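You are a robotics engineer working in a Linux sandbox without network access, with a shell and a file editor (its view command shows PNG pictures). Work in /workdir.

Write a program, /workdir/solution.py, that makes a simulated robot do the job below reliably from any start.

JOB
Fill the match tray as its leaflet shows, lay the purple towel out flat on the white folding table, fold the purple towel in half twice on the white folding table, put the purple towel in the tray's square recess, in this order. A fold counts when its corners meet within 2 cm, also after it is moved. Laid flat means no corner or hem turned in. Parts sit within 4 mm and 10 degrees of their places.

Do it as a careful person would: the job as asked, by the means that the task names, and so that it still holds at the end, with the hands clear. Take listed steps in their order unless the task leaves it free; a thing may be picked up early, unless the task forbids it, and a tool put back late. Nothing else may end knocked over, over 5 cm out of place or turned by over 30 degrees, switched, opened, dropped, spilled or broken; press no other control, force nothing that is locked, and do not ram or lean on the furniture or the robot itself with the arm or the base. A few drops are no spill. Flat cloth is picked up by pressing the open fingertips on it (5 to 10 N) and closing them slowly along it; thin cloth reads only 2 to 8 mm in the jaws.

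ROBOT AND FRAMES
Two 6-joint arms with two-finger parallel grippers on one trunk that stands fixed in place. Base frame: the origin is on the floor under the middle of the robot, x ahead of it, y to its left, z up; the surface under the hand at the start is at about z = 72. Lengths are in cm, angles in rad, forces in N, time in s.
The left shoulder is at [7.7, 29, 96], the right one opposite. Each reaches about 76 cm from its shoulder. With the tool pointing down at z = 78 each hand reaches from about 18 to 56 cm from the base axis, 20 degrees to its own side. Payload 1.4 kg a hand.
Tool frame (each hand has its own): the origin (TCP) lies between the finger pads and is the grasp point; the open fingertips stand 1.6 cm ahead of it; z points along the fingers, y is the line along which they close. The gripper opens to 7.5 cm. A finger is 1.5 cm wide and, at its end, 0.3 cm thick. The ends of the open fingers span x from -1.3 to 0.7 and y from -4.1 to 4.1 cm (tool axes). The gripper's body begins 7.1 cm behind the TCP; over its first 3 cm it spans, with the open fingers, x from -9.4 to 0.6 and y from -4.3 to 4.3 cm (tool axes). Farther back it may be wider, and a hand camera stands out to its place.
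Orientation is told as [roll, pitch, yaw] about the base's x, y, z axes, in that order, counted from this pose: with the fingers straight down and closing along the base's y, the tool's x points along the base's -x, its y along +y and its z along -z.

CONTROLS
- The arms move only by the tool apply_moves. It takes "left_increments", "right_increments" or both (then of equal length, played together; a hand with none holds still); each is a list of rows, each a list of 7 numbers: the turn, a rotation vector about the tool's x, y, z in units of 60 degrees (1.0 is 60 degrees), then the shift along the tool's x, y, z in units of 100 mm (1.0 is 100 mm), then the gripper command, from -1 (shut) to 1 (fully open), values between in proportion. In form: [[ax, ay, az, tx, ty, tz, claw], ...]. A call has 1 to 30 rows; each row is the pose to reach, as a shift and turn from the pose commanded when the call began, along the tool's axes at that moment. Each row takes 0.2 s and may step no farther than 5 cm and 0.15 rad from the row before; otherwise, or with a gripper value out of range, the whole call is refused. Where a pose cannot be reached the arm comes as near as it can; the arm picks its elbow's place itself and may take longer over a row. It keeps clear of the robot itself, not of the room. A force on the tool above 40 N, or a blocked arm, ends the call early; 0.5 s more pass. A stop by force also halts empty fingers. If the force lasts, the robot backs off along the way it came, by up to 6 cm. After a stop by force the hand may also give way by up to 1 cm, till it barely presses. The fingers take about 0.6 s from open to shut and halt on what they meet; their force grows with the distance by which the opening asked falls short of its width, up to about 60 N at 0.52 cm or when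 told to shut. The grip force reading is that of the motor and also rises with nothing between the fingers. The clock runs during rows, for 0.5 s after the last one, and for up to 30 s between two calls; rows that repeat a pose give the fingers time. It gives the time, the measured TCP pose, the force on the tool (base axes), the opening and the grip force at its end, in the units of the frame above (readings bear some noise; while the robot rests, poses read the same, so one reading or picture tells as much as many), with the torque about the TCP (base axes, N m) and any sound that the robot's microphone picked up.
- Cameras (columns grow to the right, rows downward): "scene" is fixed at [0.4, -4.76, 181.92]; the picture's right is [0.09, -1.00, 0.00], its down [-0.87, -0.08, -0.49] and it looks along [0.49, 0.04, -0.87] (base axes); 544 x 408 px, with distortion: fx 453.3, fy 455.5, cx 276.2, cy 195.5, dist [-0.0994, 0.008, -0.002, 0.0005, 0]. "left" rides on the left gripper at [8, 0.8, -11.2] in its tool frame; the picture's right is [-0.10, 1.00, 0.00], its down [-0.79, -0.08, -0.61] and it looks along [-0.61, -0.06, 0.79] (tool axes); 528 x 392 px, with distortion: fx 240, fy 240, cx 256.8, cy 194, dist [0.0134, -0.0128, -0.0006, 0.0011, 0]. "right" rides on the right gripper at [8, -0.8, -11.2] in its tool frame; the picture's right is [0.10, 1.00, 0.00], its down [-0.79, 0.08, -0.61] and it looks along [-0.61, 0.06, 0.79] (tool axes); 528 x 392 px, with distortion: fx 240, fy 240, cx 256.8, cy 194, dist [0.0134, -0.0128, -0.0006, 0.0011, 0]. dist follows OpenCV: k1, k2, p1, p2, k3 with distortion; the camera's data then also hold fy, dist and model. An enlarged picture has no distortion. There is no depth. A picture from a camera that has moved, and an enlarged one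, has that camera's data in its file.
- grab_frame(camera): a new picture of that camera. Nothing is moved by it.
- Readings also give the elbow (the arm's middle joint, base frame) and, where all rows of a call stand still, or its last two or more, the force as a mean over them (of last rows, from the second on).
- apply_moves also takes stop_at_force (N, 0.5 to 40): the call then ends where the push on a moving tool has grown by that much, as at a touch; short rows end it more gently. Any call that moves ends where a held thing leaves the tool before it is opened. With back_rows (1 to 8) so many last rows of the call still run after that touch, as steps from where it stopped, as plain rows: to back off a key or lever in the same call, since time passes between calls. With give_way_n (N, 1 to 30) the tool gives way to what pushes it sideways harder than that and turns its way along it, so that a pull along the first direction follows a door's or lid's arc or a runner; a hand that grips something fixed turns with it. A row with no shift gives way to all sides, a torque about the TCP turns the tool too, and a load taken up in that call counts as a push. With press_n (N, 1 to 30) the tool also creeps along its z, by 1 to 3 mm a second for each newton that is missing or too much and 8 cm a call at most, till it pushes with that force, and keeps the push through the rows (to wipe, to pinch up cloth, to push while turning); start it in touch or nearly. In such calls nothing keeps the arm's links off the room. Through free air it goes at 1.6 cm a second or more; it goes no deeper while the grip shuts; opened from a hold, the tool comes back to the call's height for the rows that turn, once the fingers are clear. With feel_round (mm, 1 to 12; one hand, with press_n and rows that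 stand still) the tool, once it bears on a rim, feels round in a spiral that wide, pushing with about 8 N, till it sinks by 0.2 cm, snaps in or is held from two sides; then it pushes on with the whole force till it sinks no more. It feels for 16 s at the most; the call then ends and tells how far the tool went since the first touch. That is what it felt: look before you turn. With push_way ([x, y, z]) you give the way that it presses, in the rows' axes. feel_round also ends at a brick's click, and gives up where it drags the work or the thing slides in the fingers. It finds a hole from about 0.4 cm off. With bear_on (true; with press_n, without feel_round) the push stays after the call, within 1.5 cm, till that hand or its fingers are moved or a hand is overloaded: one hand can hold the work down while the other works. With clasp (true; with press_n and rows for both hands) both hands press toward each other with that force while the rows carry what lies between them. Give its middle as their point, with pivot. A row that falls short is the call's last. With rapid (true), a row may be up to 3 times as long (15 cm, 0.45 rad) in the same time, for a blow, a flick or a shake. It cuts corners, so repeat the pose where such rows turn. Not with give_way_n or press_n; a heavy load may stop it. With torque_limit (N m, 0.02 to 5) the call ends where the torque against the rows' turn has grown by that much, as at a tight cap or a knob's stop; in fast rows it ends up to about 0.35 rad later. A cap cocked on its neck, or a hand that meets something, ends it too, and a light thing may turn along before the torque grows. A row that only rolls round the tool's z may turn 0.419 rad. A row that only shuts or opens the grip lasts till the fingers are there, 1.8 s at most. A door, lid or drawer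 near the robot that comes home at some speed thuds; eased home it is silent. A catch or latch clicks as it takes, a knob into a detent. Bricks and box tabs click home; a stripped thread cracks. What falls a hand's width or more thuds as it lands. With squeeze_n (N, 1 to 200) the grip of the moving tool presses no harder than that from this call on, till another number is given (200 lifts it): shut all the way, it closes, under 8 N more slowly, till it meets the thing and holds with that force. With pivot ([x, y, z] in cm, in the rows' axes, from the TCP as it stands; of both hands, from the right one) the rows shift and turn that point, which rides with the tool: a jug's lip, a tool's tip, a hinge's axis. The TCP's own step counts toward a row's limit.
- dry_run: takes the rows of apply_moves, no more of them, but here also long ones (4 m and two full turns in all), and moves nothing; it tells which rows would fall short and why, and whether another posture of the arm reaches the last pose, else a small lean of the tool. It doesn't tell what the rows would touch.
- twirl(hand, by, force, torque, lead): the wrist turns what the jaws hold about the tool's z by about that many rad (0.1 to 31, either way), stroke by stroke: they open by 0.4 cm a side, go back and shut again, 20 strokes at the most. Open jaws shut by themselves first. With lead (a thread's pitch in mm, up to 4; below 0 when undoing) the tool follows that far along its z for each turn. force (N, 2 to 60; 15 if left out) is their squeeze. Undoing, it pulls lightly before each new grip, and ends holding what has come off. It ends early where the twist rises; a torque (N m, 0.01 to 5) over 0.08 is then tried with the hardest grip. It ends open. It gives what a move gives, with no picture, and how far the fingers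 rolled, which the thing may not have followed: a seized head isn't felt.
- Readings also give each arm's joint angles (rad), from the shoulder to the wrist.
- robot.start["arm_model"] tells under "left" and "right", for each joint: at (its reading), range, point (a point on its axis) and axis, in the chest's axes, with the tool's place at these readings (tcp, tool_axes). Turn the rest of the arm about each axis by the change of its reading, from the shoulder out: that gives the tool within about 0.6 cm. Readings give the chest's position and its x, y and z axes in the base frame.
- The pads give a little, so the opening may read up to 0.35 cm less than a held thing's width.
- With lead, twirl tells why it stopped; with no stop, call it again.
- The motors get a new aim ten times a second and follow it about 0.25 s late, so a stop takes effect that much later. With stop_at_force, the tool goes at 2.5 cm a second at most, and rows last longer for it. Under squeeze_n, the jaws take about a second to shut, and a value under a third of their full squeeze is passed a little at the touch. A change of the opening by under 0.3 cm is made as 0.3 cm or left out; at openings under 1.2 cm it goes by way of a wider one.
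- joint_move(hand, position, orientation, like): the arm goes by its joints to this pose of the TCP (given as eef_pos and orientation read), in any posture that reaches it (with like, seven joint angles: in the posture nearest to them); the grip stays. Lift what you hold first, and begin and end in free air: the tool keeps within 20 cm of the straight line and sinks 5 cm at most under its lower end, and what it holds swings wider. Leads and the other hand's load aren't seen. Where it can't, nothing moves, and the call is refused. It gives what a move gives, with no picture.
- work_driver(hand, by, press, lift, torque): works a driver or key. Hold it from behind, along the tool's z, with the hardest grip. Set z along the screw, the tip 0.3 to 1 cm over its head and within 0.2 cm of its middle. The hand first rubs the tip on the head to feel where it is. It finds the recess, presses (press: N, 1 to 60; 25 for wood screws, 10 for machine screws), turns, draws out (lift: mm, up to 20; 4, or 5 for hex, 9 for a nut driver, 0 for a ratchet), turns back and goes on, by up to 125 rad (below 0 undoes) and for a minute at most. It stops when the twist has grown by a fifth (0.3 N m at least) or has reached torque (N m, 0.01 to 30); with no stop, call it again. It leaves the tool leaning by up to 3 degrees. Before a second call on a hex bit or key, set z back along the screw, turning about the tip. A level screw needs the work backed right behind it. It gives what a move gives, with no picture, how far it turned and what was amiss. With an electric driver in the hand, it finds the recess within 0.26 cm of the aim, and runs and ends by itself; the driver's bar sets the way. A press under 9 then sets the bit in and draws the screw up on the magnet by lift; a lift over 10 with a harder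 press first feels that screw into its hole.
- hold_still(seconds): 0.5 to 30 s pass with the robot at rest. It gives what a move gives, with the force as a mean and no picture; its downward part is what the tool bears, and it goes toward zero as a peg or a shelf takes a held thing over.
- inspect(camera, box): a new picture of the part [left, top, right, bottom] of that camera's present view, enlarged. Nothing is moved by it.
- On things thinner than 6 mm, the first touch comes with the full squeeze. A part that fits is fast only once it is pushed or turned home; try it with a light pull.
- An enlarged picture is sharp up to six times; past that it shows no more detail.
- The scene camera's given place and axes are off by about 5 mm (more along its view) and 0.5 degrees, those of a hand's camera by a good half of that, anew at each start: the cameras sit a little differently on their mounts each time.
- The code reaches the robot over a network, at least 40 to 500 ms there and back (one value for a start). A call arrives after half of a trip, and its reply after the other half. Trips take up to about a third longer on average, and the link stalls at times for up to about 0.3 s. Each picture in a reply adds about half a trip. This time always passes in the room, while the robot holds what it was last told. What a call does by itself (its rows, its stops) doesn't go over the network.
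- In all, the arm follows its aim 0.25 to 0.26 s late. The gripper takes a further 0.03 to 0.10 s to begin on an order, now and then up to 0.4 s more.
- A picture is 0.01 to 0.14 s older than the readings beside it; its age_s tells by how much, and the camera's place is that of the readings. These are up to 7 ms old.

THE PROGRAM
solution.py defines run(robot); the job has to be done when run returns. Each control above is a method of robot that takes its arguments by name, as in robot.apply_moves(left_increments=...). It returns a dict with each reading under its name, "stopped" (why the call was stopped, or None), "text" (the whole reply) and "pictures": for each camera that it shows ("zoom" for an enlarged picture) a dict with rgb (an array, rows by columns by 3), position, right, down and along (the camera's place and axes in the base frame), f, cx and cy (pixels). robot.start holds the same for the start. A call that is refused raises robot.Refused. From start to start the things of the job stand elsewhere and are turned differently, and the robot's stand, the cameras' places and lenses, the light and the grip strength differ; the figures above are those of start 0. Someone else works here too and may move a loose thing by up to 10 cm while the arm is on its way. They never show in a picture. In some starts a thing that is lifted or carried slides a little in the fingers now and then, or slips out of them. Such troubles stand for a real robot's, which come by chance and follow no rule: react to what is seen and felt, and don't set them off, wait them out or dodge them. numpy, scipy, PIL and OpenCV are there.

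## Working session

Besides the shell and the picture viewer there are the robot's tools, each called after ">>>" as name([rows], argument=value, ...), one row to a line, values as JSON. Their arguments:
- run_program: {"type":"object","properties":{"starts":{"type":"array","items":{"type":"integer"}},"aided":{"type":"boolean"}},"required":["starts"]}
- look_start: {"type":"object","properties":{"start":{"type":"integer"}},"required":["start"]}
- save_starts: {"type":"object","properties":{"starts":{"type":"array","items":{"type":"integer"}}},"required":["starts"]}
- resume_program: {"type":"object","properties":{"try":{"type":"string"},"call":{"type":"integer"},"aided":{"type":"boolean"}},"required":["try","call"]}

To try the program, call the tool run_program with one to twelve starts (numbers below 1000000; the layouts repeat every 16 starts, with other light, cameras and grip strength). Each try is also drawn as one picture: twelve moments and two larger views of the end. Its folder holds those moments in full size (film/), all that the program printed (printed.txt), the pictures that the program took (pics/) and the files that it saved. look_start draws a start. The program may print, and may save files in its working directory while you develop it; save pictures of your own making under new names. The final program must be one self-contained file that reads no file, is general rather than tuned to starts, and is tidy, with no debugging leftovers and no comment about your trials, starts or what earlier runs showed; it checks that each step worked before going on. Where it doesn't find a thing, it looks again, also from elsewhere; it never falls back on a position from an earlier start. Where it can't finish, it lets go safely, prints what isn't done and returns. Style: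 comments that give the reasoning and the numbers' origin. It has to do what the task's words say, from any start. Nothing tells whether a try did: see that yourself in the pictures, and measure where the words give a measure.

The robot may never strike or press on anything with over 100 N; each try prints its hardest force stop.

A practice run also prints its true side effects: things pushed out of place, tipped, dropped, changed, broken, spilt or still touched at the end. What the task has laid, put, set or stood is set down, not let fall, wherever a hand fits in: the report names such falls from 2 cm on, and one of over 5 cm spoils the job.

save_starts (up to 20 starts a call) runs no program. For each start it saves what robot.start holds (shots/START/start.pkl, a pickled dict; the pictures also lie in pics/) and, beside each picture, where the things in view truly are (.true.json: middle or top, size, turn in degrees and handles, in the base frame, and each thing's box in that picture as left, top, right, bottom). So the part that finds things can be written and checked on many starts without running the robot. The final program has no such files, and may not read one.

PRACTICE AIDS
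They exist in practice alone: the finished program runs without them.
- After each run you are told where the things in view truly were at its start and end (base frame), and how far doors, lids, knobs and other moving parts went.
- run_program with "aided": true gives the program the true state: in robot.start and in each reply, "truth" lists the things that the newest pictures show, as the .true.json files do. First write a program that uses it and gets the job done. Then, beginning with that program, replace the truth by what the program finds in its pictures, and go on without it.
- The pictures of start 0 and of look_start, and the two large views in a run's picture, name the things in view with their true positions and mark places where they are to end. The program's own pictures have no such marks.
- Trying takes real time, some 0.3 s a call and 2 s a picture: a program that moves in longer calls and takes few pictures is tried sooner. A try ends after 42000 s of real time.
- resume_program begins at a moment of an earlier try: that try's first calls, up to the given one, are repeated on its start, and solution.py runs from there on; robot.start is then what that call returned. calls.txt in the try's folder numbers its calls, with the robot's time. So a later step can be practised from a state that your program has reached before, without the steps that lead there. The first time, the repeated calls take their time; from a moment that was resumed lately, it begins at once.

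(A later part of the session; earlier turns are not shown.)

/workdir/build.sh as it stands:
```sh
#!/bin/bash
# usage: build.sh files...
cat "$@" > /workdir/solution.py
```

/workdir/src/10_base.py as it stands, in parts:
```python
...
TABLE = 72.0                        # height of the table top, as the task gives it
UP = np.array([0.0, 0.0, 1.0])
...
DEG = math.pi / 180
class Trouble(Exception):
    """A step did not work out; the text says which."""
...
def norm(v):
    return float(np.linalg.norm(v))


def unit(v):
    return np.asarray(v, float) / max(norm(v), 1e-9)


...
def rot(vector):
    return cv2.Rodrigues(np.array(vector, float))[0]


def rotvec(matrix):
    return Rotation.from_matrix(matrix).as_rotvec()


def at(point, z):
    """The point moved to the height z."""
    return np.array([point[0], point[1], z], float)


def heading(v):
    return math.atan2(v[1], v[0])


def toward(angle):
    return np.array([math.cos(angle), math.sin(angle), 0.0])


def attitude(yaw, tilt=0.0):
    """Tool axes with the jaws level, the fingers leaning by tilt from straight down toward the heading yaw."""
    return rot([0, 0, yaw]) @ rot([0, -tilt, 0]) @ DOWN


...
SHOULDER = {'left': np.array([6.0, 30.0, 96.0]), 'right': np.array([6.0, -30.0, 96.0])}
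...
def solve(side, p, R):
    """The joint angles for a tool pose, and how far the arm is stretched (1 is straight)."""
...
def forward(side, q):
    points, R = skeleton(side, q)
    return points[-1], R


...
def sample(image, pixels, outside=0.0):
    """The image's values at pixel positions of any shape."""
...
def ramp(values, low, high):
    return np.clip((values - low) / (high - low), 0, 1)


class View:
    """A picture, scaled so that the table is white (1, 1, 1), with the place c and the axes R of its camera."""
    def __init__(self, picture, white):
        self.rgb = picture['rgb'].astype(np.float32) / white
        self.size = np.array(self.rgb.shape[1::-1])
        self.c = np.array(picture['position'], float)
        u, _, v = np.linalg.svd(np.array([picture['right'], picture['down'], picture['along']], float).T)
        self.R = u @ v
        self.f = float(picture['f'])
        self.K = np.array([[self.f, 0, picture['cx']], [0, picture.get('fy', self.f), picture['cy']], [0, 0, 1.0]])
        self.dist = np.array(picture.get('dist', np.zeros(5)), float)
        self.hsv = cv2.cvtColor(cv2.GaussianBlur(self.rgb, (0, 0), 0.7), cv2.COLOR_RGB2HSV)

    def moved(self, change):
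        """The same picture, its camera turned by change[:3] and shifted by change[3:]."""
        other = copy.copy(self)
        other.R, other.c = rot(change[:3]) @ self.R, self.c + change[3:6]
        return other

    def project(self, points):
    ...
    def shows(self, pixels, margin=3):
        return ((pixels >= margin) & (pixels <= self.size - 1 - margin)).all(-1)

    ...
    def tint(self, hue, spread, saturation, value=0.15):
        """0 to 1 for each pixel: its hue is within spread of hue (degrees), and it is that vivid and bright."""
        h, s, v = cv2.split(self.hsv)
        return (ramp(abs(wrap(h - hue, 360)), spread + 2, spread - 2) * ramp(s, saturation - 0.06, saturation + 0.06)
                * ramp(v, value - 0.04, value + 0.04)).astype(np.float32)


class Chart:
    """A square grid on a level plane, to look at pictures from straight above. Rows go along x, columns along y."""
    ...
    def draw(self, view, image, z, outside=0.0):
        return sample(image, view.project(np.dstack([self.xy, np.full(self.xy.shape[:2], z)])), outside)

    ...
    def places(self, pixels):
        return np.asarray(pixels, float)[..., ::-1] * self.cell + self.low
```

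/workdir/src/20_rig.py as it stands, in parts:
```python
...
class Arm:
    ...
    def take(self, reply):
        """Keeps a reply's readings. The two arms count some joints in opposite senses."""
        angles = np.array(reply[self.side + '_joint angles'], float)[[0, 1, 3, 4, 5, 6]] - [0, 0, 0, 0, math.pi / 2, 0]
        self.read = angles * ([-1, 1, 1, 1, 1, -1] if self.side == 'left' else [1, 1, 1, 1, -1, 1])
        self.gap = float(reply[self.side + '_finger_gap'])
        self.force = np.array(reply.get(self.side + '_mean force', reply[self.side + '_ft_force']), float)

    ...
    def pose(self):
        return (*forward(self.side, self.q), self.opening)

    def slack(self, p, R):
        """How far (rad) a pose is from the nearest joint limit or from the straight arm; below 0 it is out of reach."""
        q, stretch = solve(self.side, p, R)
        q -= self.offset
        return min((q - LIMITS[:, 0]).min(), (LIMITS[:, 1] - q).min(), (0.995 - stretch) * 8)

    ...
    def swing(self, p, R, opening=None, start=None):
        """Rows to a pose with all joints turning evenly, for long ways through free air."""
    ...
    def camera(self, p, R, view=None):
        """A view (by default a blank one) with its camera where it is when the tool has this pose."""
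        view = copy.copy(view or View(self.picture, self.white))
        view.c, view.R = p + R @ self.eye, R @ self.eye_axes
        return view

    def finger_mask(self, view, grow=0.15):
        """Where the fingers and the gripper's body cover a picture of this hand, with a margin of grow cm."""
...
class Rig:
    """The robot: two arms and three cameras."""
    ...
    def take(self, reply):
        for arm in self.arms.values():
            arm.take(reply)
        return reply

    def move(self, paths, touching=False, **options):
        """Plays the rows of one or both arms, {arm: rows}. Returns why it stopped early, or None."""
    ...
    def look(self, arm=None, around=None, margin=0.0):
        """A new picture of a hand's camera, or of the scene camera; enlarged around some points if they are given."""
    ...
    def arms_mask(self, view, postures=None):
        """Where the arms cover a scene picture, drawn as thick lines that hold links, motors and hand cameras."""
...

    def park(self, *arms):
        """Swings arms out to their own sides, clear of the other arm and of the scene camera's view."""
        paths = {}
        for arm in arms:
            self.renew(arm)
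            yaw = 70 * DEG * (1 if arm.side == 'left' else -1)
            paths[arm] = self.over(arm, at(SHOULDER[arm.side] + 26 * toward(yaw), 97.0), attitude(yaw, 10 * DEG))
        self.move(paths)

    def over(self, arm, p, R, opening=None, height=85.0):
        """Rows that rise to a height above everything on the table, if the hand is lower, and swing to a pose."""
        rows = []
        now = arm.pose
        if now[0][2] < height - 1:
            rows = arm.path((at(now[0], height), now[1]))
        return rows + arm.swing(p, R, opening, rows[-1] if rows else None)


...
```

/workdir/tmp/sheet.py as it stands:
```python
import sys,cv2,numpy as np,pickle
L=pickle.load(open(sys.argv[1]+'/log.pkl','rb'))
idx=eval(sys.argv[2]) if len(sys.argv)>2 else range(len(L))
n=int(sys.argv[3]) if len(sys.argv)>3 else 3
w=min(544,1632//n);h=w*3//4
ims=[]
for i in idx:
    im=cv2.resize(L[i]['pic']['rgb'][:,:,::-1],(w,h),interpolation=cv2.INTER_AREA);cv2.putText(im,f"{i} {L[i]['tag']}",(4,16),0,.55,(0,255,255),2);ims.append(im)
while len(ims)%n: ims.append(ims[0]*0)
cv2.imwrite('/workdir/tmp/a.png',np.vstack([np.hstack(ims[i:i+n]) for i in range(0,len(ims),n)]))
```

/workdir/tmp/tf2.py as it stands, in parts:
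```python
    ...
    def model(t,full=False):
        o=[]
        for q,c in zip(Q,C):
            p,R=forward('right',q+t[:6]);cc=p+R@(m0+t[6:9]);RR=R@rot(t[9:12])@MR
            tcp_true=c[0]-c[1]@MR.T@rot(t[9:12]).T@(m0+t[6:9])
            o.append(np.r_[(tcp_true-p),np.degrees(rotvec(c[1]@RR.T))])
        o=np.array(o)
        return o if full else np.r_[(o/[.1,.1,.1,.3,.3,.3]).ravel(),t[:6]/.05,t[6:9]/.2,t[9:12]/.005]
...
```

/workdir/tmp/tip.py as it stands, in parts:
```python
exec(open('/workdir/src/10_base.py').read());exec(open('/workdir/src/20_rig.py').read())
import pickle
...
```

View /workdir/tmp/a.png

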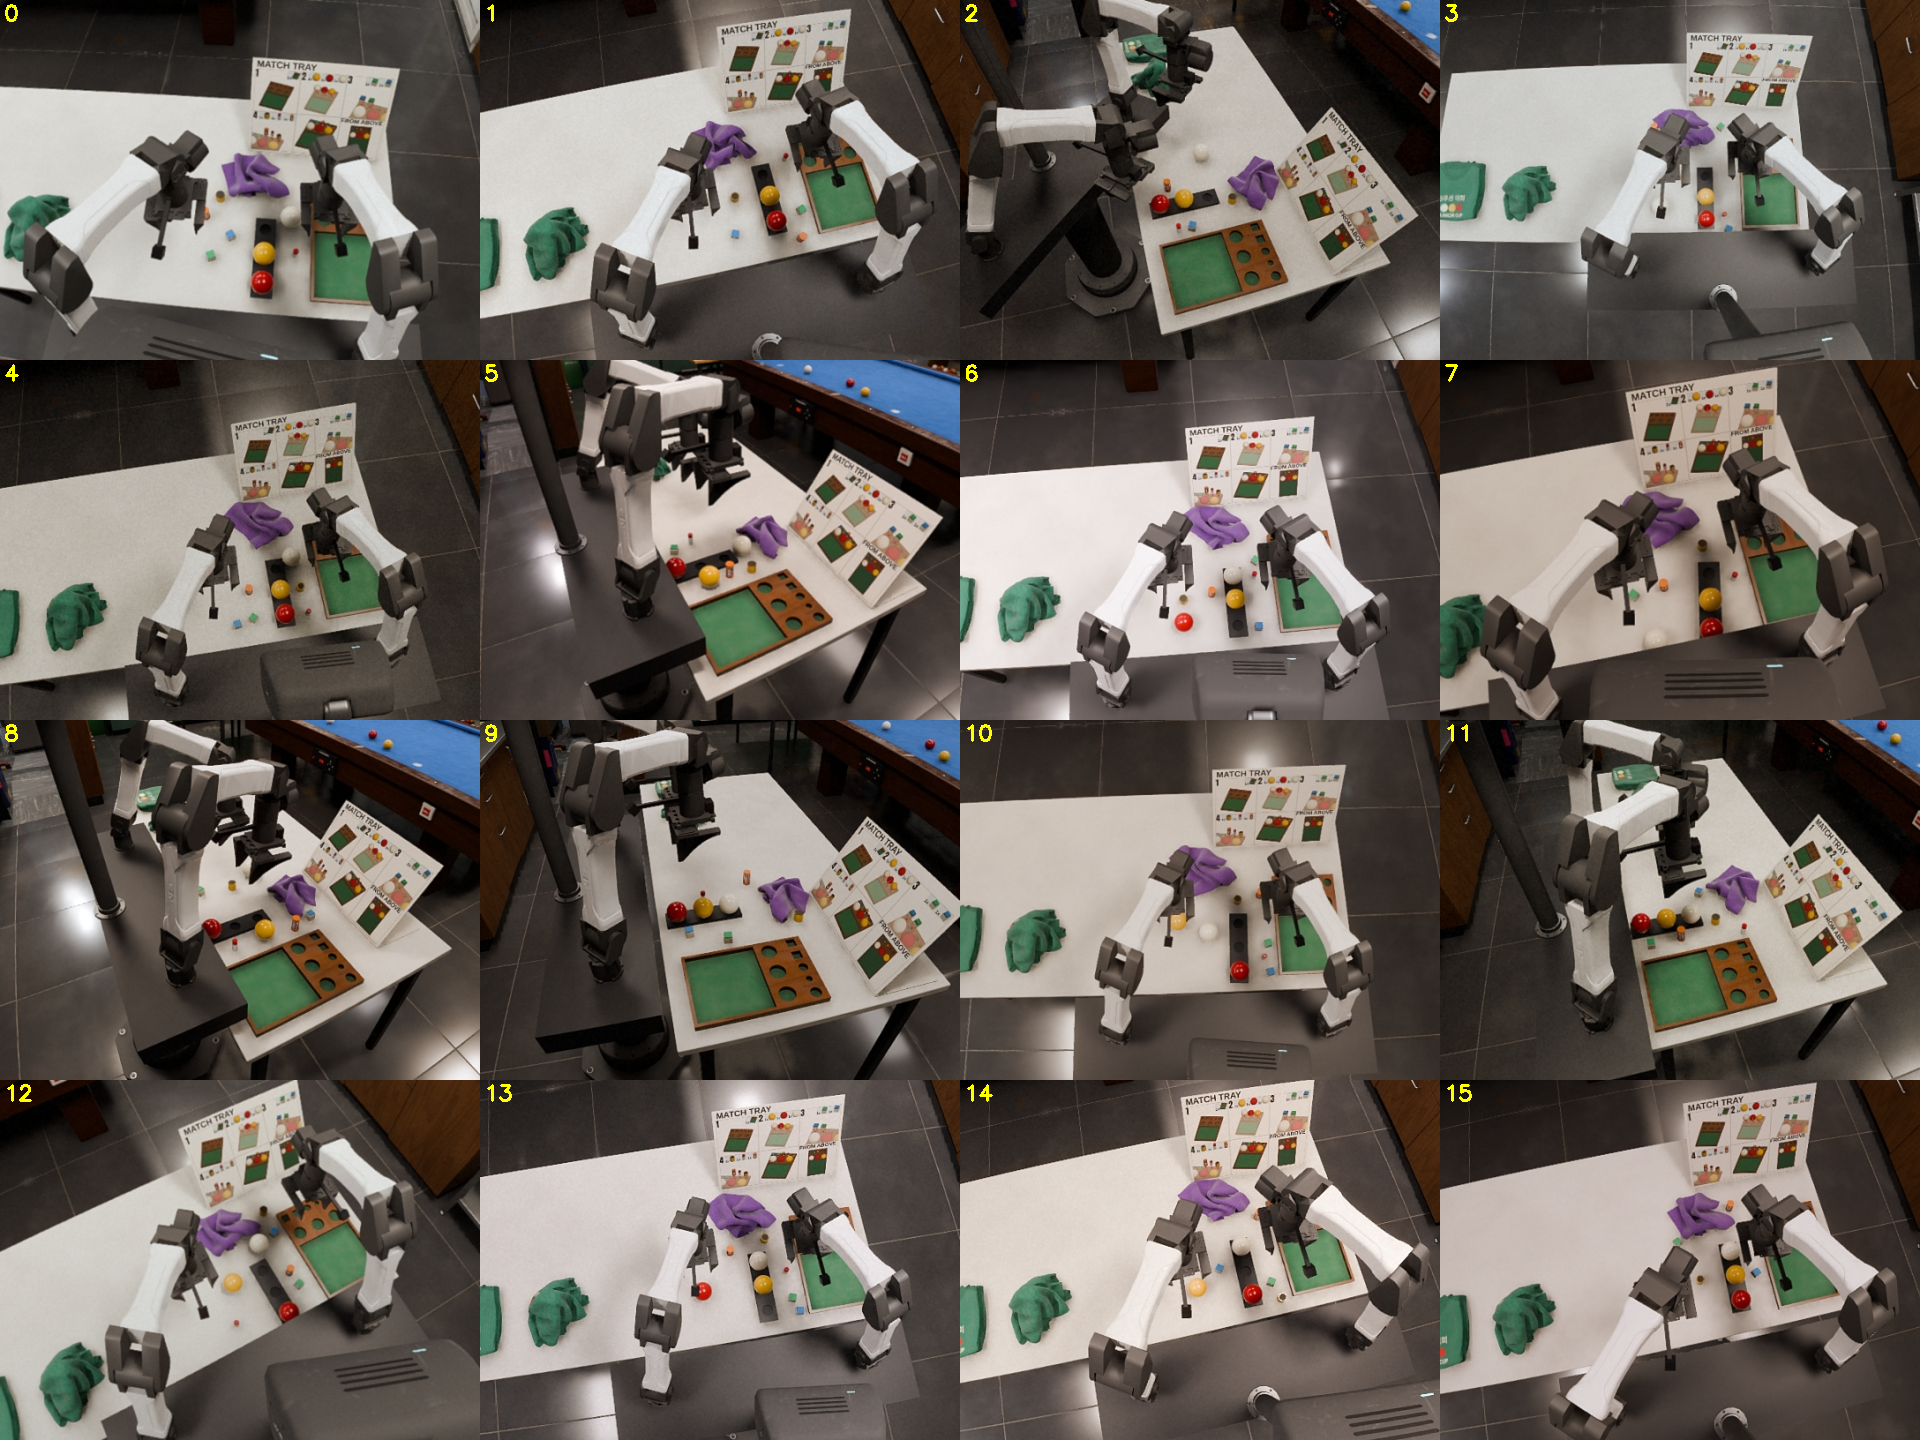

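```bash
cd /workdir && python3 tmp/sheet.py runs/004_start3 "[0,3,9,16,20,22]" 3
```

```text
(no output)
```

View /workdir/tmp/a.png

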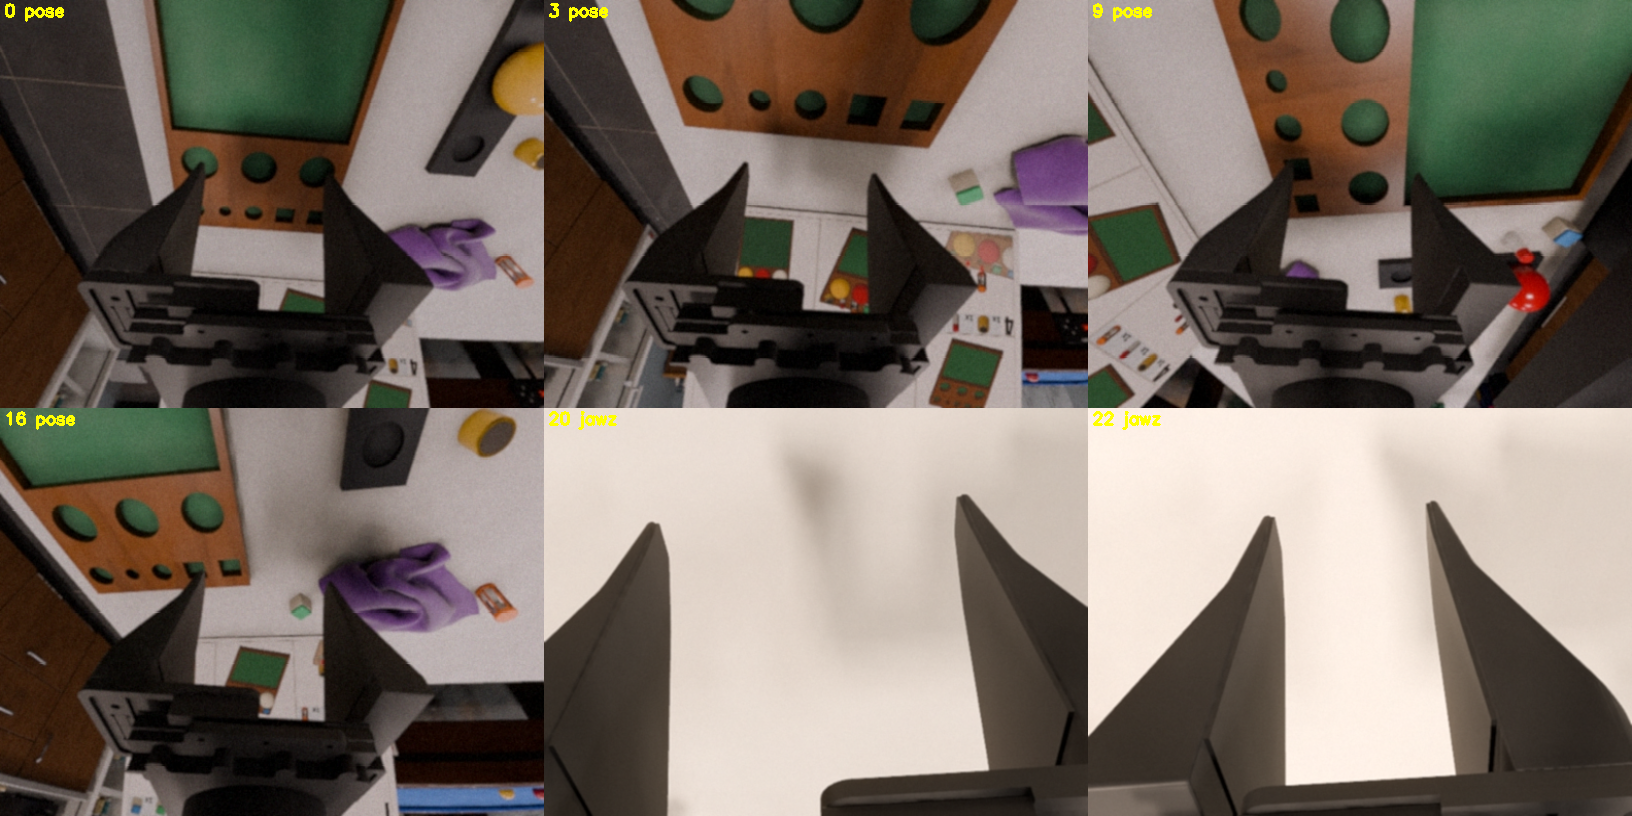

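```bash
cd /workdir && cat > src/30_tray.py <<'E'


# -------------------------------------------------------------------------------------------------- edge fitting

def search_edges(view, outline, reach, contrast):
    """Looks for a model's edges in a picture, up to reach (cm) across each of them.

    outline holds points, their tangents and the directions that lead out of the thing. contrast(inner, outer, deep)
    rates a step between two colours, given the pixels a little farther inside as well. Returns which points were
    found, their pixels and the edges' normals in the picture.
    """
    points, tangents, outward = outline
    pixels = view.project(points)
    normals = (view.project(points + 0.02 * tangents) - pixels)[:, ::-1] * [1, -1]
    normals *= np.sign(((view.project(points + 0.02 * outward) - pixels) * normals).sum(1, keepdims=True))
    normals /= np.maximum(np.linalg.norm(normals, axis=1, keepdims=True), 1e-9)
    span = max(reach * view.scale(points.mean(0)), 2.5)
    steps = np.linspace(-span, span, 2 * min(int(span * 3), 40) + 1)
    line = pixels[:, None] + normals[:, None] * steps[None, :, None]
    half = normals[:, None] * max(0.8, span / 30)
    strength = contrast(sample(view.smooth, line - half), sample(view.smooth, line + half), line - 3 * half)
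    strength *= view.shows(line) & (sample(view.hidden, line) == 0)
    best = np.clip(strength.argmax(1), 1, len(steps) - 2)
    a, b, c = (strength[np.arange(len(points)), best + k] for k in (-1, 0, 1))
    found = (b > 0.04) & (b >= np.maximum(a, c)) & (np.minimum(a, c) > 0) & (sample(view.hidden, pixels) == 0)
    shift = steps[best] + (steps[1] - steps[0]) * (c - a) / (2 * np.maximum(2 * b - a - c, 1e-6))
    return found, pixels + normals * shift[:, None], normals


def fit_edges(model, guess, spread, reaches, contrast):
    """Fits model(x) -> (view, outline) to the picture's edges; spread tells how far x may be from its guess.

    Returns x, and the share of the outline's points in sight that lie on an edge.
    """
    x = guess = np.array(guess, float)
    for reach in reaches:
        view, outline = model(x)
        found, pixels, normals = search_edges(view, outline, reach, contrast)
        scale = view.scale(outline[0].mean(0))
        grain = max(0.5, 0.015 * scale)     # how well one edge point is known, in pixels

        def misfit(x):
            view, outline = model(x)
            return np.r_[((view.project(outline[0]) - pixels) * normals).sum(1)[found] / grain, (x - guess) / spread]

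        def loss(z):
            # Edge points that are far off are outliers and lose their weight; the guess keeps its pull.
            k = np.r_[np.full(found.sum(), max(1.0, reach * scale / 6 / grain) ** 2), np.full(len(x), 1e6)]
            return np.array([k * np.log1p(z / k), 1 / (1 + z / k), np.zeros(len(z))])

        result = least_squares(misfit, x, loss=loss, x_scale=spread, max_nfev=12)
        x = result.x
    view, outline = model(x)
    pixels = view.project(outline[0])
    in_sight = (view.shows(pixels) & (sample(view.hidden, pixels) == 0)).sum()
    return x, (abs(result.fun[:-len(x)]) < 2.5).sum() / max(in_sight, 0.2 * len(pixels))


def ring(centre, radius, count):
    """The outline of a level circle."""
    outward = np.array([toward(2 * math.pi * (i + 0.5) / count) for i in range(count)])
    return np.array([centre + radius * outward, np.cross(UP, outward), outward])


def oblong(centre, half, step, yaw=0.0):
    """The outline of a level rectangle, without its very corners."""
    sides = []
    for i in range(4):
        out, along = toward(yaw + i * math.pi / 2), toward(yaw + (i + 1) * math.pi / 2)
        length = half[1 - i % 2]
        shares = np.linspace(-1, 1, max(4, round(2 * length / step))) * (length - min(0.4, 0.25 * length))
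        sides += [[centre + half[i % 2] * out + share * along, along, out] for share in shares]
    return np.array(sides).transpose(1, 0, 2)


# ----------------------------------------------------------------------------------------------------- the tray
# In the tray's own axes u runs along it toward the pockets and v to the left. The measures were taken from enlarged
# pictures. Each hole is (u, v, radius or half width, square or not), named after what the leaflet puts in it.

TRAY_HALF, TRAY_TOP, TRAY_FLOOR = (16.8, 10.6), TABLE + 1.8, TABLE + 0.4
RECESS_U, RECESS_HALF = -6.5, (9.5, 9.8)
HOLES = {'white ball': (6.8, 7.0, 2.2, False), 'red ball': (6.8, 0.0, 2.2, False),
         'yellow ball': (6.8, -7.0, 2.2, False), 'blue chalk': (13.8, 8.5, 1.3, True),
         'green chalk': (13.8, 4.1, 1.3, True), 'timer': (13.8, -0.2, 1.3, False), 'pick': (13.8, -4.1, 0.9, False),
         'shaper': (13.8, -8.3, 1.5, False)}


def tray_outline():
    """All edges of the tray's top in its own axes, and which of them are the outer ones."""
    inner = [oblong(at((RECESS_U, 0), TRAY_TOP), RECESS_HALF, 0.7)]
    for u, v, size, square in HOLES.values():
        centre = at((u, v), TRAY_TOP)
        inner.append(oblong(centre, (size, size), 0.4) if square else ring(centre, size, 24))
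    inner = np.concatenate(inner, 1) * np.array([1, 1, -1])[:, None, None]
    edges = np.concatenate([inner, oblong(at((0, 0), TRAY_TOP), TRAY_HALF, 0.7)], 1)
    return edges, np.arange(edges.shape[1]) >= inner.shape[1]


def woodiness(view):
    return view.tint(24, 13, 0.33, 0.16)


class Tray:
    EDGES, OUTER = tray_outline()

    def __init__(self, x, y, yaw):
        self.centre, self.yaw, self.axes = np.array([x, y, 0.0]), yaw, rot([0, 0, yaw])

    def point(self, u, v, z=TRAY_TOP):
        return self.centre + self.axes @ [u, v, z]

    def local(self, points):
        return (np.asarray(points) - self.centre) @ self.axes

    def corners(self):
        return np.array([self.point(i * TRAY_HALF[0], j * TRAY_HALF[1]) for i in (-1, 1) for j in (-1, 1)])

    @staticmethod
    def spot(view, near=None):
        """The tray's rough pose, by laying its pattern of wood and felt over the picture at every turn; or None."""
        cell = 0.5
        chart = Chart(near.centre - 38, near.centre + 38, cell) if near else Chart((-10, -90), (110, 90), cell)
        seen = 1 - view.hidden.astype(np.float32)
        layers = [chart.draw(view, seen * layer, TRAY_TOP) for layer in (
            woodiness(view), view.tint(131, 24, 0.2, 0.1), ramp(view.hsv[..., 2], 0.5, 0.6) * (view.hsv[..., 1] < 0.15))]
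        grid = Chart((-22, -22), (22.01, 22.01), cell).xy

        def match(yaw):
            u, v = np.moveaxis(grid @ rot([0, 0, yaw])[:2, :2], -1, 0)
            outside = np.maximum(abs(u) - TRAY_HALF[0], abs(v) - TRAY_HALF[1])
            felt = (abs(u - RECESS_U) < RECESS_HALF[0]) & (abs(v) < RECESS_HALF[1])
            for hole in HOLES.values():
                felt |= np.hypot(u - hole[0], v - hole[1]) < hole[2]
            body, rim = outside < 0, (outside > 0) & (outside < 2)
            wood = body & ~felt
            patterns = wood - 0.5 * felt - 0.5 * rim, 1.0 * felt - wood - 0.5 * rim, 0.3 * rim - body
            score = sum(cv2.filter2D(layer, -1, pattern.astype(np.float32), borderType=cv2.BORDER_CONSTANT)
                        for layer, pattern in zip(layers, patterns))
            _, best, _, pixel = cv2.minMaxLoc(score)
            return best * cell ** 2, *chart.places(pixel), yaw

        best = max(map(match, near.yaw + np.arange(-5, 6) * 8 * DEG if near else np.arange(45) * 8 * DEG))
        best = max(map(match, best[3] + np.arange(-3, 4) * 1.5 * DEG))
        return Tray(*best[1:]) if best[0] > 150 else None      # the whole tray has 712 cm2

    def fit(self, view, turn, shift, reaches):
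        """The view with its camera moved so that the tray, where it is taken to be, meets its edges in the picture.

        turn and shift tell how far the camera may be off. Also returns how much of the outline fits.
        """
        edges = self.EDGES @ self.axes.T
        edges[0] += self.centre
        # Where the tray's outer wall shows, its top edge is wood against wood.
        used = ~(self.OUTER & (((view.c - edges[0]) * edges[2]).sum(1) > -1))
        edges, outer, wood = edges[:, used], self.OUTER[used, None], woodiness(view)

        def contrast(inner, beyond, deep):
            # Wood is redder than felt and shadow, and far less blue than the table.
            return np.where(outer, (beyond - inner)[..., 2], (inner - beyond)[..., 0]) * (sample(wood, deep) > 0.5)

        change, quality = fit_edges(lambda x: (view.moved(x), edges), np.zeros(6), np.repeat([turn, shift], 3),
                                    reaches, contrast)
        return view.moved(change), quality

    def as_seen(self, view, fitted):
        """Where the tray is if the camera is at view's place, given the view fitted to this tray."""
        turn = view.R @ fitted.R.T
        middle = view.c + turn @ (self.point(0, 0) - fitted.c)
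        return Tray(middle[0], middle[1], heading(turn @ self.axes[:, 0]))


# -------------------------------------------------------------------------------------------------- calibration

APEX = np.array([0.68, 0.16, 1.53])     # the point of a fingertip that stands out in its hand's picture (y past the pad)
WIDE = (1.3, 0.9, 0.5, 0.3, 0.15)       # search reaches (cm) after a rough guess


def vantage(arm, target, yaw, tilt, distance):
    """The tool pose that shows a point from that far away, in the half of the picture that the fingers leave free."""
    R = attitude(yaw, tilt)
    return target - R @ (distance * np.array([-math.sin(17 * DEG), 0, math.cos(17 * DEG)]) + arm.eye), R


def fingertips(rig, arm):
    """Where the two open fingertips are in their hand's picture; None unless both stand against something plain."""
    p, R, _ = arm.pose
    apexes = [APEX * [1, sign, 1] + [0, sign * arm.gap / 2, 0] for sign in (-1, 1)]
    view = arm.camera(np.zeros(3), np.eye(3), rig.look(arm, [p + R @ apex for apex in apexes], 1.6))
    value, pixels = view.hsv[..., 2], []
    grid = np.stack(np.meshgrid(*map(np.arange, view.size)), -1)
    for apex in apexes:
        expected, scale = view.project(apex), view.scale(apex)
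        ahead = unit(view.project(apex + [0.05, 0, 0.1]) - expected)
        near = np.linalg.norm(grid - expected, axis=-1) < 1.4 * scale
        dark, bright = np.percentile(value[near], [4, 60])
        finger = (near & (value < (dark + bright) / 2)).astype(np.uint8)
        contours = cv2.findContours(finger, cv2.RETR_EXTERNAL, cv2.CHAIN_APPROX_NONE)[0]
        if bright - dark < 0.2 or not contours:
            return None
        contour = max(contours, key=cv2.contourArea)[:, 0].astype(float)
        reach = contour @ ahead
        tip = contour[reach > reach.max() - 0.06 * scale].mean(0)
        tip += ahead * (reach.max() + 0.5 - tip @ ahead)
        # A true tip is alone in its surroundings, and 0.8 cm behind it the finger is still under 1 cm wide.
        around = np.linalg.norm(grid - tip, axis=-1) < 0.5 * scale
        if norm(tip - expected) > 1.1 * scale or not 0.06 < finger[around].mean() < 0.25:
            return None
        pixels.append(tip)
    return view, np.array(apexes), np.array(pixels)


def tray_postures(rig, arm, tray):
    """Safe tool poses that show the tray, near ones first, and as unlike each other as may be."""
    target = tray.point(2, 0)
    radial = heading(target - SHOULDER[arm.side])
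    poses = []
    for distance in 29, 36, 44, 52, 60:
        for turn, tilt in itertools.product((0, -25, 25, -55, 55), (0, 12, 24, 36, 45)):
            p, R = vantage(arm, target, radial + turn * DEG, tilt * DEG, distance)
            if (85 < p[2] < 99 and arm.slack(p, R) > 0.12 and (p + R @ arm.eye)[2] > 93 and p[0] > 24
                    and tray.local(p)[0] < 12):
                poses.append((p, R))
        if len(poses) >= 10:
            break
    postures = np.array([solve(arm.side, *pose)[0] * [2, 2, 2, 1, 1, 0.6] for pose in poses])
    order = [0] if poses else []
    while len(order) < min(len(poses), 7):
        order.append(int(np.linalg.norm(postures[:, None] - postures[order], axis=-1).min(1).argmax()))
    return [poses[i] for i in order]


def calibrate(rig):
    """Finds the joints' offsets, the three cameras' true places and the tray, all from pictures of the tray.

    The readings are off by up to 6 degrees, but nearly all of that is one constant for each joint.
    """
    rig.park(*rig.arms.values())
    tray = None
    for _ in range(3):
        tray = tray or Tray.spot(rig.look())
    tips, sights = {}, []
    for arm in rig.arms.values():
        if tray is None:
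            tray = search_with_hand(rig, arm, Tray.spot)
    if tray is None:
        raise Trouble('the tray was not found')
    for arm in rig.arms.values():
        count = 0
        for p, R in tray_postures(rig, arm, tray):
            rig.move({arm: arm.swing(p, R)})
            view = rig.look(arm, tray.corners(), 4.0)
            rough = Tray.spot(view, tray)
            if rough:
                fitted, quality = rough.fit(view, 0.08, 2.0, WIDE)
                if quality > 0.5:
                    sights.append((arm, arm.read, rough.local(fitted.c), rough.axes.T @ fitted.R))
                    count += 1
            tips[arm] = tips.get(arm) or fingertips(rig, arm)
            if count >= 3 and tips[arm]:
                break
        if count < 2:
            raise Trouble(f'the {arm.side} camera could not measure the tray')
        rig.park(arm)
        tips[arm] = tips[arm] or fingertips(rig, arm)
    tray = adjust(rig, tray, sights, tips)
    view = rig.look(None, tray.corners(), 4.0)
    fitted, quality = tray.fit(view, 0.01, 0.7, (2.0,) + WIDE)
    if quality > 0.4:
        rig.scene.c, rig.scene.R = fitted.c, fitted.R
    return tray


def adjust(rig, tray, sights, tips):
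    """Solves for the tray's pose and, for each arm, six joint offsets and its camera's shift and turn on the hand."""
    arms = list(rig.arms.values())
    first = np.array([*tray.centre[:2], tray.yaw] + [0.0] * 24)
    spread = np.array([1.0, 1.0, 0.03] + 2 * ([0.03] * 6 + [0.3] * 3 + [0.005] * 3))    # as the task describes them

    def unpack(x):
        return Tray(*x[:3]), {arm: (own[:6], arm.eye + own[6:9], rot(own[9:]) @ arm.eye_axes)
                              for arm, own in zip(arms, x[3:].reshape(2, 12))}

    def misfit(x):
        tray, own = unpack(x)
        errors = [(x - first) / spread]
        for arm, read, place, axes in sights:
            offset, eye, eye_axes = own[arm]
            p, R = forward(arm.side, read + offset)
            seen = tray.axes @ axes @ eye_axes.T
            # The play in the joints leaves about 1.2 mm and 0.25 degrees unexplained.
            errors += [(tray.point(*place) - seen @ eye - p) / 0.12, rotvec(seen @ R.T) / 0.0045]
        for arm in arms:
            if tips[arm]:
                view, apexes, pixels = copy.copy(tips[arm][0]), *tips[arm][1:]
                view.c, view.R = own[arm][1:]
                errors.append((view.project(apexes) - pixels).ravel() / view.scale(apexes[0]) / 0.015)
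        return np.concatenate(errors)

    tray, own = unpack(least_squares(misfit, first, x_scale=spread, loss='soft_l1', f_scale=2.0).x)
    for arm in arms:
        arm.offset, arm.eye, arm.eye_axes = own[arm]
    return tray


def search_with_hand(rig, arm, find):
    """Sweeps a hand's camera over the table until find(view) gives something."""
    result = None
    for turn in 0, 35, 70:
        yaw = (turn - 10) * DEG * (-1 if arm.side == 'left' else 1)
        rig.move({arm: rig.over(arm, at(SHOULDER[arm.side] + 38 * toward(yaw), 97.0), attitude(yaw, 15 * DEG))})
        result = find(rig.look(arm))
        if result:
            break
    rig.park(arm)
    return result
E
python3 - <<'E'
import re
s=open('/workdir/src/10_base.py').read()
s=s.replace("""        self.hsv = cv2.cvtColor(cv2.GaussianBlur(self.rgb, (0, 0), 0.7), cv2.COLOR_RGB2HSV)
""","""        self.smooth = cv2.GaussianBlur(self.rgb, (0, 0), 0.7)
        self.hsv = cv2.cvtColor(self.smooth, cv2.COLOR_RGB2HSV)
        self.hidden = np.zeros(self.rgb.shape[:2], np.uint8)    # where the robot itself is in the way
""")
open('/workdir/src/10_base.py','w').write(s)
E
cat > tmp/lib.py <<'E'
import glob,pickle,json,time,sys
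for f in sorted(glob.glob('/workdir/src/[1-8]0_*.py')): exec(compile(open(f).read(),f,'exec'))
np.set_printoptions(precision=2,suppress=True,linewidth=190)
def truth(s): return {t['name']:t for t in json.load(open(f'/workdir/shots/{s}/pics/000_scene.true.json'))['things']}
class Fake:
    def __init__(s,start): s.start=start
def rig_of(s): return Rig(Fake(pickle.load(open(f'/workdir/shots/{s}/start.pkl','rb'))))
def u8(v): return np.clip(v.rgb[:,:,::-1]*220,0,255).astype('u1').copy()
def sheet(ims,n,w=None,out='/workdir/tmp/a.png'):
    w=w or min(544,1632//n);h=w*3//4
    ims=[cv2.resize(i,(w,h),interpolation=cv2.INTER_AREA) for i in ims]
    while len(ims)%n: ims.append(ims[0]*0)
    cv2.imwrite(out,np.vstack([np.hstack(ims[i:i+n]) for i in range(0,len(ims),n)]))
E
cat > tmp/t1.py <<'E'
exec(open('/workdir/tmp/lib.py').read())
for s in range(16):
    rig=rig_of(s);v=rig.scene;v.hidden=rig.arms_mask(v);t0=time.time();t=Tray.spot(v);T=truth(s)['wooden match tray']
    print(s,t and (t.centre[:2]-T['centre'][:2],round(t.yaw/DEG-T['yaw']-90,1)),round(time.time()-t0,2),end=' | ')
    tr=Tray(*T['centre'][:2],(T['yaw']+90)*DEG)
    print([len(tray_postures(rig,a,tr)) for a in rig.arms.values()],[[tuple(p.round().astype(int).tolist()) for p,R in tray_postures(rig,a,tr)[:3]] for a in rig.arms.values()])
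for s in (0,3,9):
    rig=rig_of(s);arm=rig.arms['right'];T=truth(s)['wooden match tray'];tr=Tray(*T['centre'][:2],0);S=[];t0=time.time();Q=[]
    for l in pickle.load(open(f'runs/004_start{s}/log.pkl','rb')):
        if l['tag']!='pose':continue
        arm.take(l['read']);v=arm.camera(*arm.pose[:2],View(l['pic'],arm.white));v.hidden=arm.finger_mask(v)
        r=Tray.spot(v,tr)
        if not r: Q.append(-1);continue
        f,q=r.fit(v,.08,2.,WIDE);Q.append(q)
        if q>.5:S.append((arm,arm.read,r.local(f.c),r.axes.T@f.R))
    print(np.array(Q),time.time()-t0)
    e0=arm.eye.copy();t=adjust(rig,tr,S,{a:None for a in rig.arms.values()});print(t.centre[:2]-T['centre'][:2],t.yaw/DEG,arm.offset/DEG,arm.eye-e0)
E
python3 tmp/t1.py
```

```text
0 None 0.64 | [7, 7] [[(33, -17, 91), (24, -2, 96), (38, 2, 96)], [(41, -29, 90), (34, -29, 89), (38, -24, 89)]]
1 (array([0. , 0.4]), np.float64(0.0)) 0.65 | [7, 7] [[(33, -22, 91), (25, -7, 96), (39, -10, 92)], [(41, -34, 90), (34, -33, 89), (39, -28, 89)]]
2 (array([-0.2, -0.2]), np.float64(1.5)) 0.62 | [7, 7] [[(54, 7, 89), (38, 15, 92), (39, 4, 96)], [(47, -3, 91), (33, -12, 96), (43, -22, 96)]]
3 None 0.62 | [7, 7] [[(32, -14, 89), (33, 5, 92), (46, 4, 92)], [(36, -19, 90), (30, -22, 89), (31, -15, 89)]]
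4 (array([ 0.5, -0.6]), np.float64(0.0)) 0.68 | [7, 7] [[(33, -17, 91), (24, -2, 96), (38, 2, 96)], [(41, -29, 90), (34, -29, 89), (38, -24, 89)]]
5 (array([-1. , -0.1]), np.float64(0.0)) 0.63 | [7, 7] [[(29, -21, 91), (36, -2, 96), (25, -12, 92)], [(36, -34, 90), (30, -33, 89), (34, -28, 89)]]
6 None 0.64 | [7, 7] [[(33, -17, 91), (24, -2, 96), (38, 2, 96)], [(41, -29, 90), (34, -29, 89), (38, -23, 89)]]
7 (array([-4. , 97.9]), np.float64(99.0)) 0.61 | [7, 7] [[(29, -21, 91), (25, -12, 92), (36, -3, 96)], [(36, -34, 90), (29, -33, 89), (34, -28, 89)]]
8 (array([-0.5, -0.6]), np.float64(0.0)) 0.63 | [7, 7] [[(29, -21, 91), (36, -2, 96), (25, -12, 92)], [(36, -34, 90), (30, -33, 89), (34, -28, 89)]]
9 (array([1. , 0.4]), np.float64(0.0)) 0.63 | [7, 7] [[(33, -17, 91), (24, -2, 96), (38, 2, 96)], [(41, -29, 90), (34, -29, 89), (38, -24, 89)]]
10 None 0.64 | [7, 7] [[(33, -17, 91), (24, -2, 96), (37, 2, 96)], [(41, -29, 90), (34, -29, 89), (38, -24, 89)]]
11 (array([0.5, 0.4]), np.float64(0.0)) 0.67 | [7, 7] [[(32, -14, 89), (33, 5, 92), (46, 4, 92)], [(36, -19, 90), (29, -21, 89), (31, -15, 89)]]
12 (array([1. , 0.4]), np.float64(0.0)) 0.71 | [4, 7] [[(27, -20, 96), (37, -7, 96), (26, -17, 92)], [(36, -39, 90), (30, -37, 89), (35, -33, 89)]]
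13 None 0.62 | [7, 7] [[(33, -17, 91), (24, -2, 96), (38, 2, 96)], [(41, -29, 90), (34, -29, 89), (38, -23, 89)]]
14 None 0.63 | [7, 7] [[(33, -17, 91), (24, -2, 96), (37, 2, 96)], [(41, -29, 90), (34, -29, 89), (38, -24, 89)]]
15 None 0.67 | [7, 7] [[(33, -21, 91), (25, -7, 96), (39, -10, 92)], [(41, -34, 90), (35, -33, 89), (39, -28, 89)]]
[1.   0.99 1.   1.   0.99 1.   1.   0.99 0.98 0.84 1.   0.9  0.98 0.96 1.   0.85 1.   1.   0.97] 3.3735387325286865
[-1.08 -0.42] 0.2951462290337039 [ 0.43  0.56  0.14  2.3  -1.95 -2.24] [-0.47  0.04 -0.16]
[0.93 0.94 0.97 0.96 0.92 0.92 0.95 0.95 0.94 0.84 0.93 0.93 0.95 0.83 0.97 0.94 0.94 0.94 0.88] 3.764040470123291
[-0.26 -0.1 ] 0.12821151445830417 [-0.1  -0.18  0.65 -0.28 -0.1   0.21] [ 0.19 -0.13 -0.68]
[ 1.    0.99  1.    1.   -1.    1.    1.   -1.    1.    0.87  1.    0.9   0.97  0.98  1.    0.85  0.99  0.99  0.91] 3.4329469203948975
[ 0.22 -0.14] 0.086651061579744 [ 0.18 -0.17  0.71 -1.45  0.03 -3.85] [ 0.12 -0.07 -0.61]
```

```bash
cd /workdir && python3 - <<'E'
s=open('src/30_tray.py').read()
s=s.replace("""            score = sum(cv2.filter2D(layer, -1, pattern.astype(np.float32), borderType=cv2.BORDER_CONSTANT)
                        for layer, pattern in zip(layers, patterns))
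            _, best, _, pixel = cv2.minMaxLoc(score)
            return best * cell ** 2, *chart.places(pixel), yaw
""","""            brown, green, white = (cv2.filter2D(layer, -1, np.float32(pattern) * cell ** 2, borderType=cv2.BORDER_CONSTANT)
                                   for layer, pattern in zip(layers, patterns))
            # Green alone may be a shirt, so it counts only as far as there is wood with it.
            _, best, _, pixel = cv2.minMaxLoc(brown + np.minimum(green, 3 * brown) + white)
            return best, *chart.places(pixel), yaw
""")
s=s.replace("""    rig.park(*rig.arms.values())
    tray = None
    for _ in range(3):
        tray = tray or Tray.spot(rig.look())
    tips, sights = {}, []
    for arm in rig.arms.values():
        if tray is None:
            tray = search_with_hand(rig, arm, Tray.spot)
    if tray is None:
        raise Trouble('the tray was not found')
""","""    left, right = rig.arms.values()
    tray = Tray.spot(rig.look())
    rig.park(left, right)
    tray = (tray or Tray.spot(rig.look()) or search_with_hand(rig, right, Tray.spot)
            or search_with_hand(rig, left, Tray.spot))
    if tray is None:
        raise Trouble('the tray was not found')
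    tips, sights = {}, []
""")
s=s.replace("""    tray = adjust(rig, tray, sights, tips)
    view =""","""    tray = adjust(rig, tray, sights, tips)
    rig.park(right, clear=tray.corners())
    view =""")
open('src/30_tray.py','w').write(s)
s=open('src/20_rig.py').read()
a=s.index("    def park(self, *arms):");b=s.index("    def over(self")
s=s[:a]+'''    def park(self, *arms, clear=None):
        """Swings arms out to their own sides; given points, to where they hide the least of the ground between them."""
        paths = {}
        for arm in arms:
            yaws = np.array([70, 40, 5] if clear is not None else [70]) * DEG * (1 if arm.side == 'left' else -1)
            poses = [(at(SHOULDER[arm.side] + 26 * toward(yaw), 97.0), attitude(yaw, 10 * DEG)) for yaw in yaws]
            if clear is not None:
                ground = np.zeros(self.scene.rgb.shape[:2], np.uint8)
                cv2.fillConvexPoly(ground, cv2.convexHull(self.scene.project(clear).astype(np.int32)), 1)
                poses.sort(key=lambda pose: round(
                    20 * (ground & self.arms_mask(self.scene, {arm.side: solve(arm.side, *pose)[0]})).sum()
                    / max(ground.sum(), 1)))
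            if norm(poses[0][0] - arm.pose[0]) > 2:
                paths[arm] = self.over(arm, *poses[0])
        if paths:
            self.move(paths)

'''+s[b:]
open('src/20_rig.py','w').write(s)
E
cat > src/dev2.py <<'E'


# ---- development hooks (logging only)
import pickle as _pk, time as _tm, os as _os, sys as _sys, traceback as _tb
np.set_printoptions(precision=2, suppress=True, linewidth=190)
class D:
    t0=_tm.time(); n=0; truth={}; rig=None; time=0; tag=''; f=None
START=int(_os.getcwd().rsplit('start',1)[-1]) if 'start' in _os.getcwd() else -1
def log(*a):
    if D.f is None: D.f=open('dev.txt','a',buffering=1)
    print('[%6.1f %4d p%d]'%(D.time,_tm.time()-D.t0,D.n),*[round(float(x),3) if isinstance(x,(float,np.floating)) else x for x in a],file=D.f)
class _Spy:
    def __init__(s,robot):
        s._r=robot; s.start=robot.start; s.Refused=robot.Refused; s._note(robot.start)
    def _note(s,r):
        D.time=r.get('time',D.time)
        for t in r.get('truth') or []: D.truth[t['name']]=t
        if r.get('stopped'): log('STOPPED',r['stopped'])
        D.last=r
        return r
    def __getattr__(s,k):
        f=getattr(s._r,k)
        return lambda **kw: s._note(f(**kw))
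_init=Rig.__init__
def _i(self,robot):
    _init(self,_Spy(robot)); D.rig=self
Rig.__init__=_i
_look=Rig.look
def _l(self,arm=None,*a,**k):
    v=_look(self,arm,*a,**k)
    _os.makedirs('v',exist_ok=True)
    white=arm.white if arm else self.white
    d={k:x for k,x in v.__dict__.items() if k not in('rgb','hsv','smooth','hidden')}
    d.update(png=cv2.imencode('.png',np.round(v.rgb*white).astype('u1'))[1],hid=cv2.imencode('.png',v.hidden)[1],white=white,cam=arm.side if arm else 'scene',
             tag=D.tag or _sys._getframe(1).f_code.co_name,truth=dict(D.truth),time=D.time,
             arms={s:dict(read=x.read,offset=x.offset,eye=x.eye,eye_axes=x.eye_axes,gap=x.gap,opening=x.opening,force=x.force) for s,x in self.arms.items()})
    _pk.dump(d,open('v/%03d.pkl'%D.n,'wb')); v.number=D.n; D.n+=1
    return v
Rig.look=_l
NAMES={'white ball':'white match ball','red ball':'red match ball','yellow ball':'yellow match ball','blue chalk':'blue match chalk','green chalk':'green match chalk','timer':'sand shot timer','pick':'capped tip pick','shaper':'round tip shaper'}
def spy(owner,name,fmt=None):
    f=owner[name] if isinstance(owner,dict) else getattr(owner,name)
    def g(*a,**k):
        try: r=f(*a,**k)
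        except Exception as e:
            log(name,'RAISED',repr(e)); raise
        try: log(name,*(fmt(r,*a,**k) if fmt else [r]))
        except Exception as e: log(name,'fmt error',repr(e))
        return r
    if isinstance(owner,dict): owner[name]=g
    else: setattr(owner,name,g)
G=globals()
spy(Tray,'fit',lambda r,s,v,*a:['q',r[1],'dc',r[0].c-v.c,'dR',rotvec(r[0].R@v.R.T)/DEG])
spy(G,'fingertips',lambda r,rig,arm:[arm.side,r and (r[2]-r[0].project(r[1])).ravel()/r[0].scale(r[1][0])])
spy(G,'adjust',lambda r,rig,*a:['tray',r.centre,r.yaw/DEG,*[(a.offset/DEG,a.eye) for a in rig.arms.values()]])
E
cat >> tmp/lib.py <<'E'
NAMES={'white ball':'white match ball','red ball':'red match ball','yellow ball':'yellow match ball','blue chalk':'blue match chalk','green chalk':'green match chalk','timer':'sand shot timer','pick':'capped tip pick','shaper':'round tip shaper'}
def rundir(r,s): return '/workdir/runs/%03d_start%d'%(r,s)
def load(r,s,n):
    d=pickle.load(open(rundir(r,s)+'/v/%03d.pkl'%n,'rb'));v=View.__new__(View);v.__dict__=d
    v.rgb=cv2.imdecode(d['png'],1).astype('f4')/d['white'];v.hidden=cv2.imdecode(d['hid'],0)
    v.smooth=cv2.GaussianBlur(v.rgb,(0,0),.7);v.hsv=cv2.cvtColor(v.smooth,cv2.COLOR_RGB2HSV);v.n=n
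    return v
def views(r,s): return (load(r,s,n) for n in range(len(glob.glob(rundir(r,s)+'/v/*.pkl'))))
def show(v,hid=False,label=None):
    im=u8(v)
    if hid: cv2.drawContours(im,cv2.findContours(v.hidden,cv2.RETR_LIST,cv2.CHAIN_APPROX_SIMPLE)[0],-1,(255,255,0),1)
    cv2.putText(im,label or f'{v.n} {v.tag}',(4,22),0,.8,(0,255,255),2);return im
def dots(im,px,col=(0,255,0),r=1):
    for p in np.reshape(px,(-1,2)):
        if np.isfinite(p).all() and abs(p).max()<5000: cv2.circle(im,(int(round(p[0])),int(round(p[1]))),r,col,-1)
    return im
E
cat > tmp/sv.py <<'E'
# sv.py RUN START "[idx]" ncols [h]
exec(open('/workdir/tmp/lib.py').read())
r,s=int(sys.argv[1]),int(sys.argv[2]);N=len(glob.glob(rundir(r,s)+'/v/*.pkl'))
sheet([show(load(r,s,i%N),len(sys.argv)>5) for i in eval(sys.argv[3]) if i<N],int(sys.argv[4]))
E
cat > tmp/e4.py <<'E'

def run(robot):
    rig=Rig(robot)
    try:
        tray=calibrate(rig)
        T=D.truth['wooden match tray']; log('truth tray',T['centre'],T['yaw'])
        left,right=rig.arms.values()
        area=np.array([tray.point(u,v,TABLE) for u in(-22,28) for v in(10,50)])
        rig.park(left,right,clear=area)
        D.tag='scene';rig.look();rig.look(None,area,2.0)
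        for u in (-8,12):
            D.tag='survey'
            t=tray.point(u,27,TABLE)
            for tilt in (10,20,30,40):
                p,R=vantage(right,t,heading(t-SHOULDER['right']),tilt*DEG,36)
                if right.slack(p,R)>.1: 
                    rig.move({right:right.swing(p,R)}); rig.look(right); log('survey',p,right.pose[0]-p); break
        for name,tn in NAMES.items():
            if tn not in D.truth: continue
            c=np.array(D.truth[tn]['centre']); D.tag=name
            for arm in right,left:
                yaw=heading(c-SHOULDER[arm.side]) if c[0]>28 else (100*DEG if arm is right else -100*DEG)
                for tilt in (15,25,32):
                    R=attitude(yaw,tilt*DEG);p=c-R[:,2]*8
                    if arm.slack(p,R)>.1 and (p+R@arm.eye)[0]>19: break
                else: continue
                rig.park(left if arm is right else right)
                rig.move({arm:rig.over(arm,p,R)}); log(name,arm.side,tilt,'err',arm.pose[0]-p,rotvec(arm.pose[1]@R.T)/DEG)
                rig.look(arm,[c],6.0)
                break
    except Exception:
        log(_tb.format_exc()); print('error')
E
./build.sh src/10_base.py src/20_rig.py src/30_tray.py src/dev2.py tmp/e4.py && python3 -c "import solution"
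```

```text
(no output)
```

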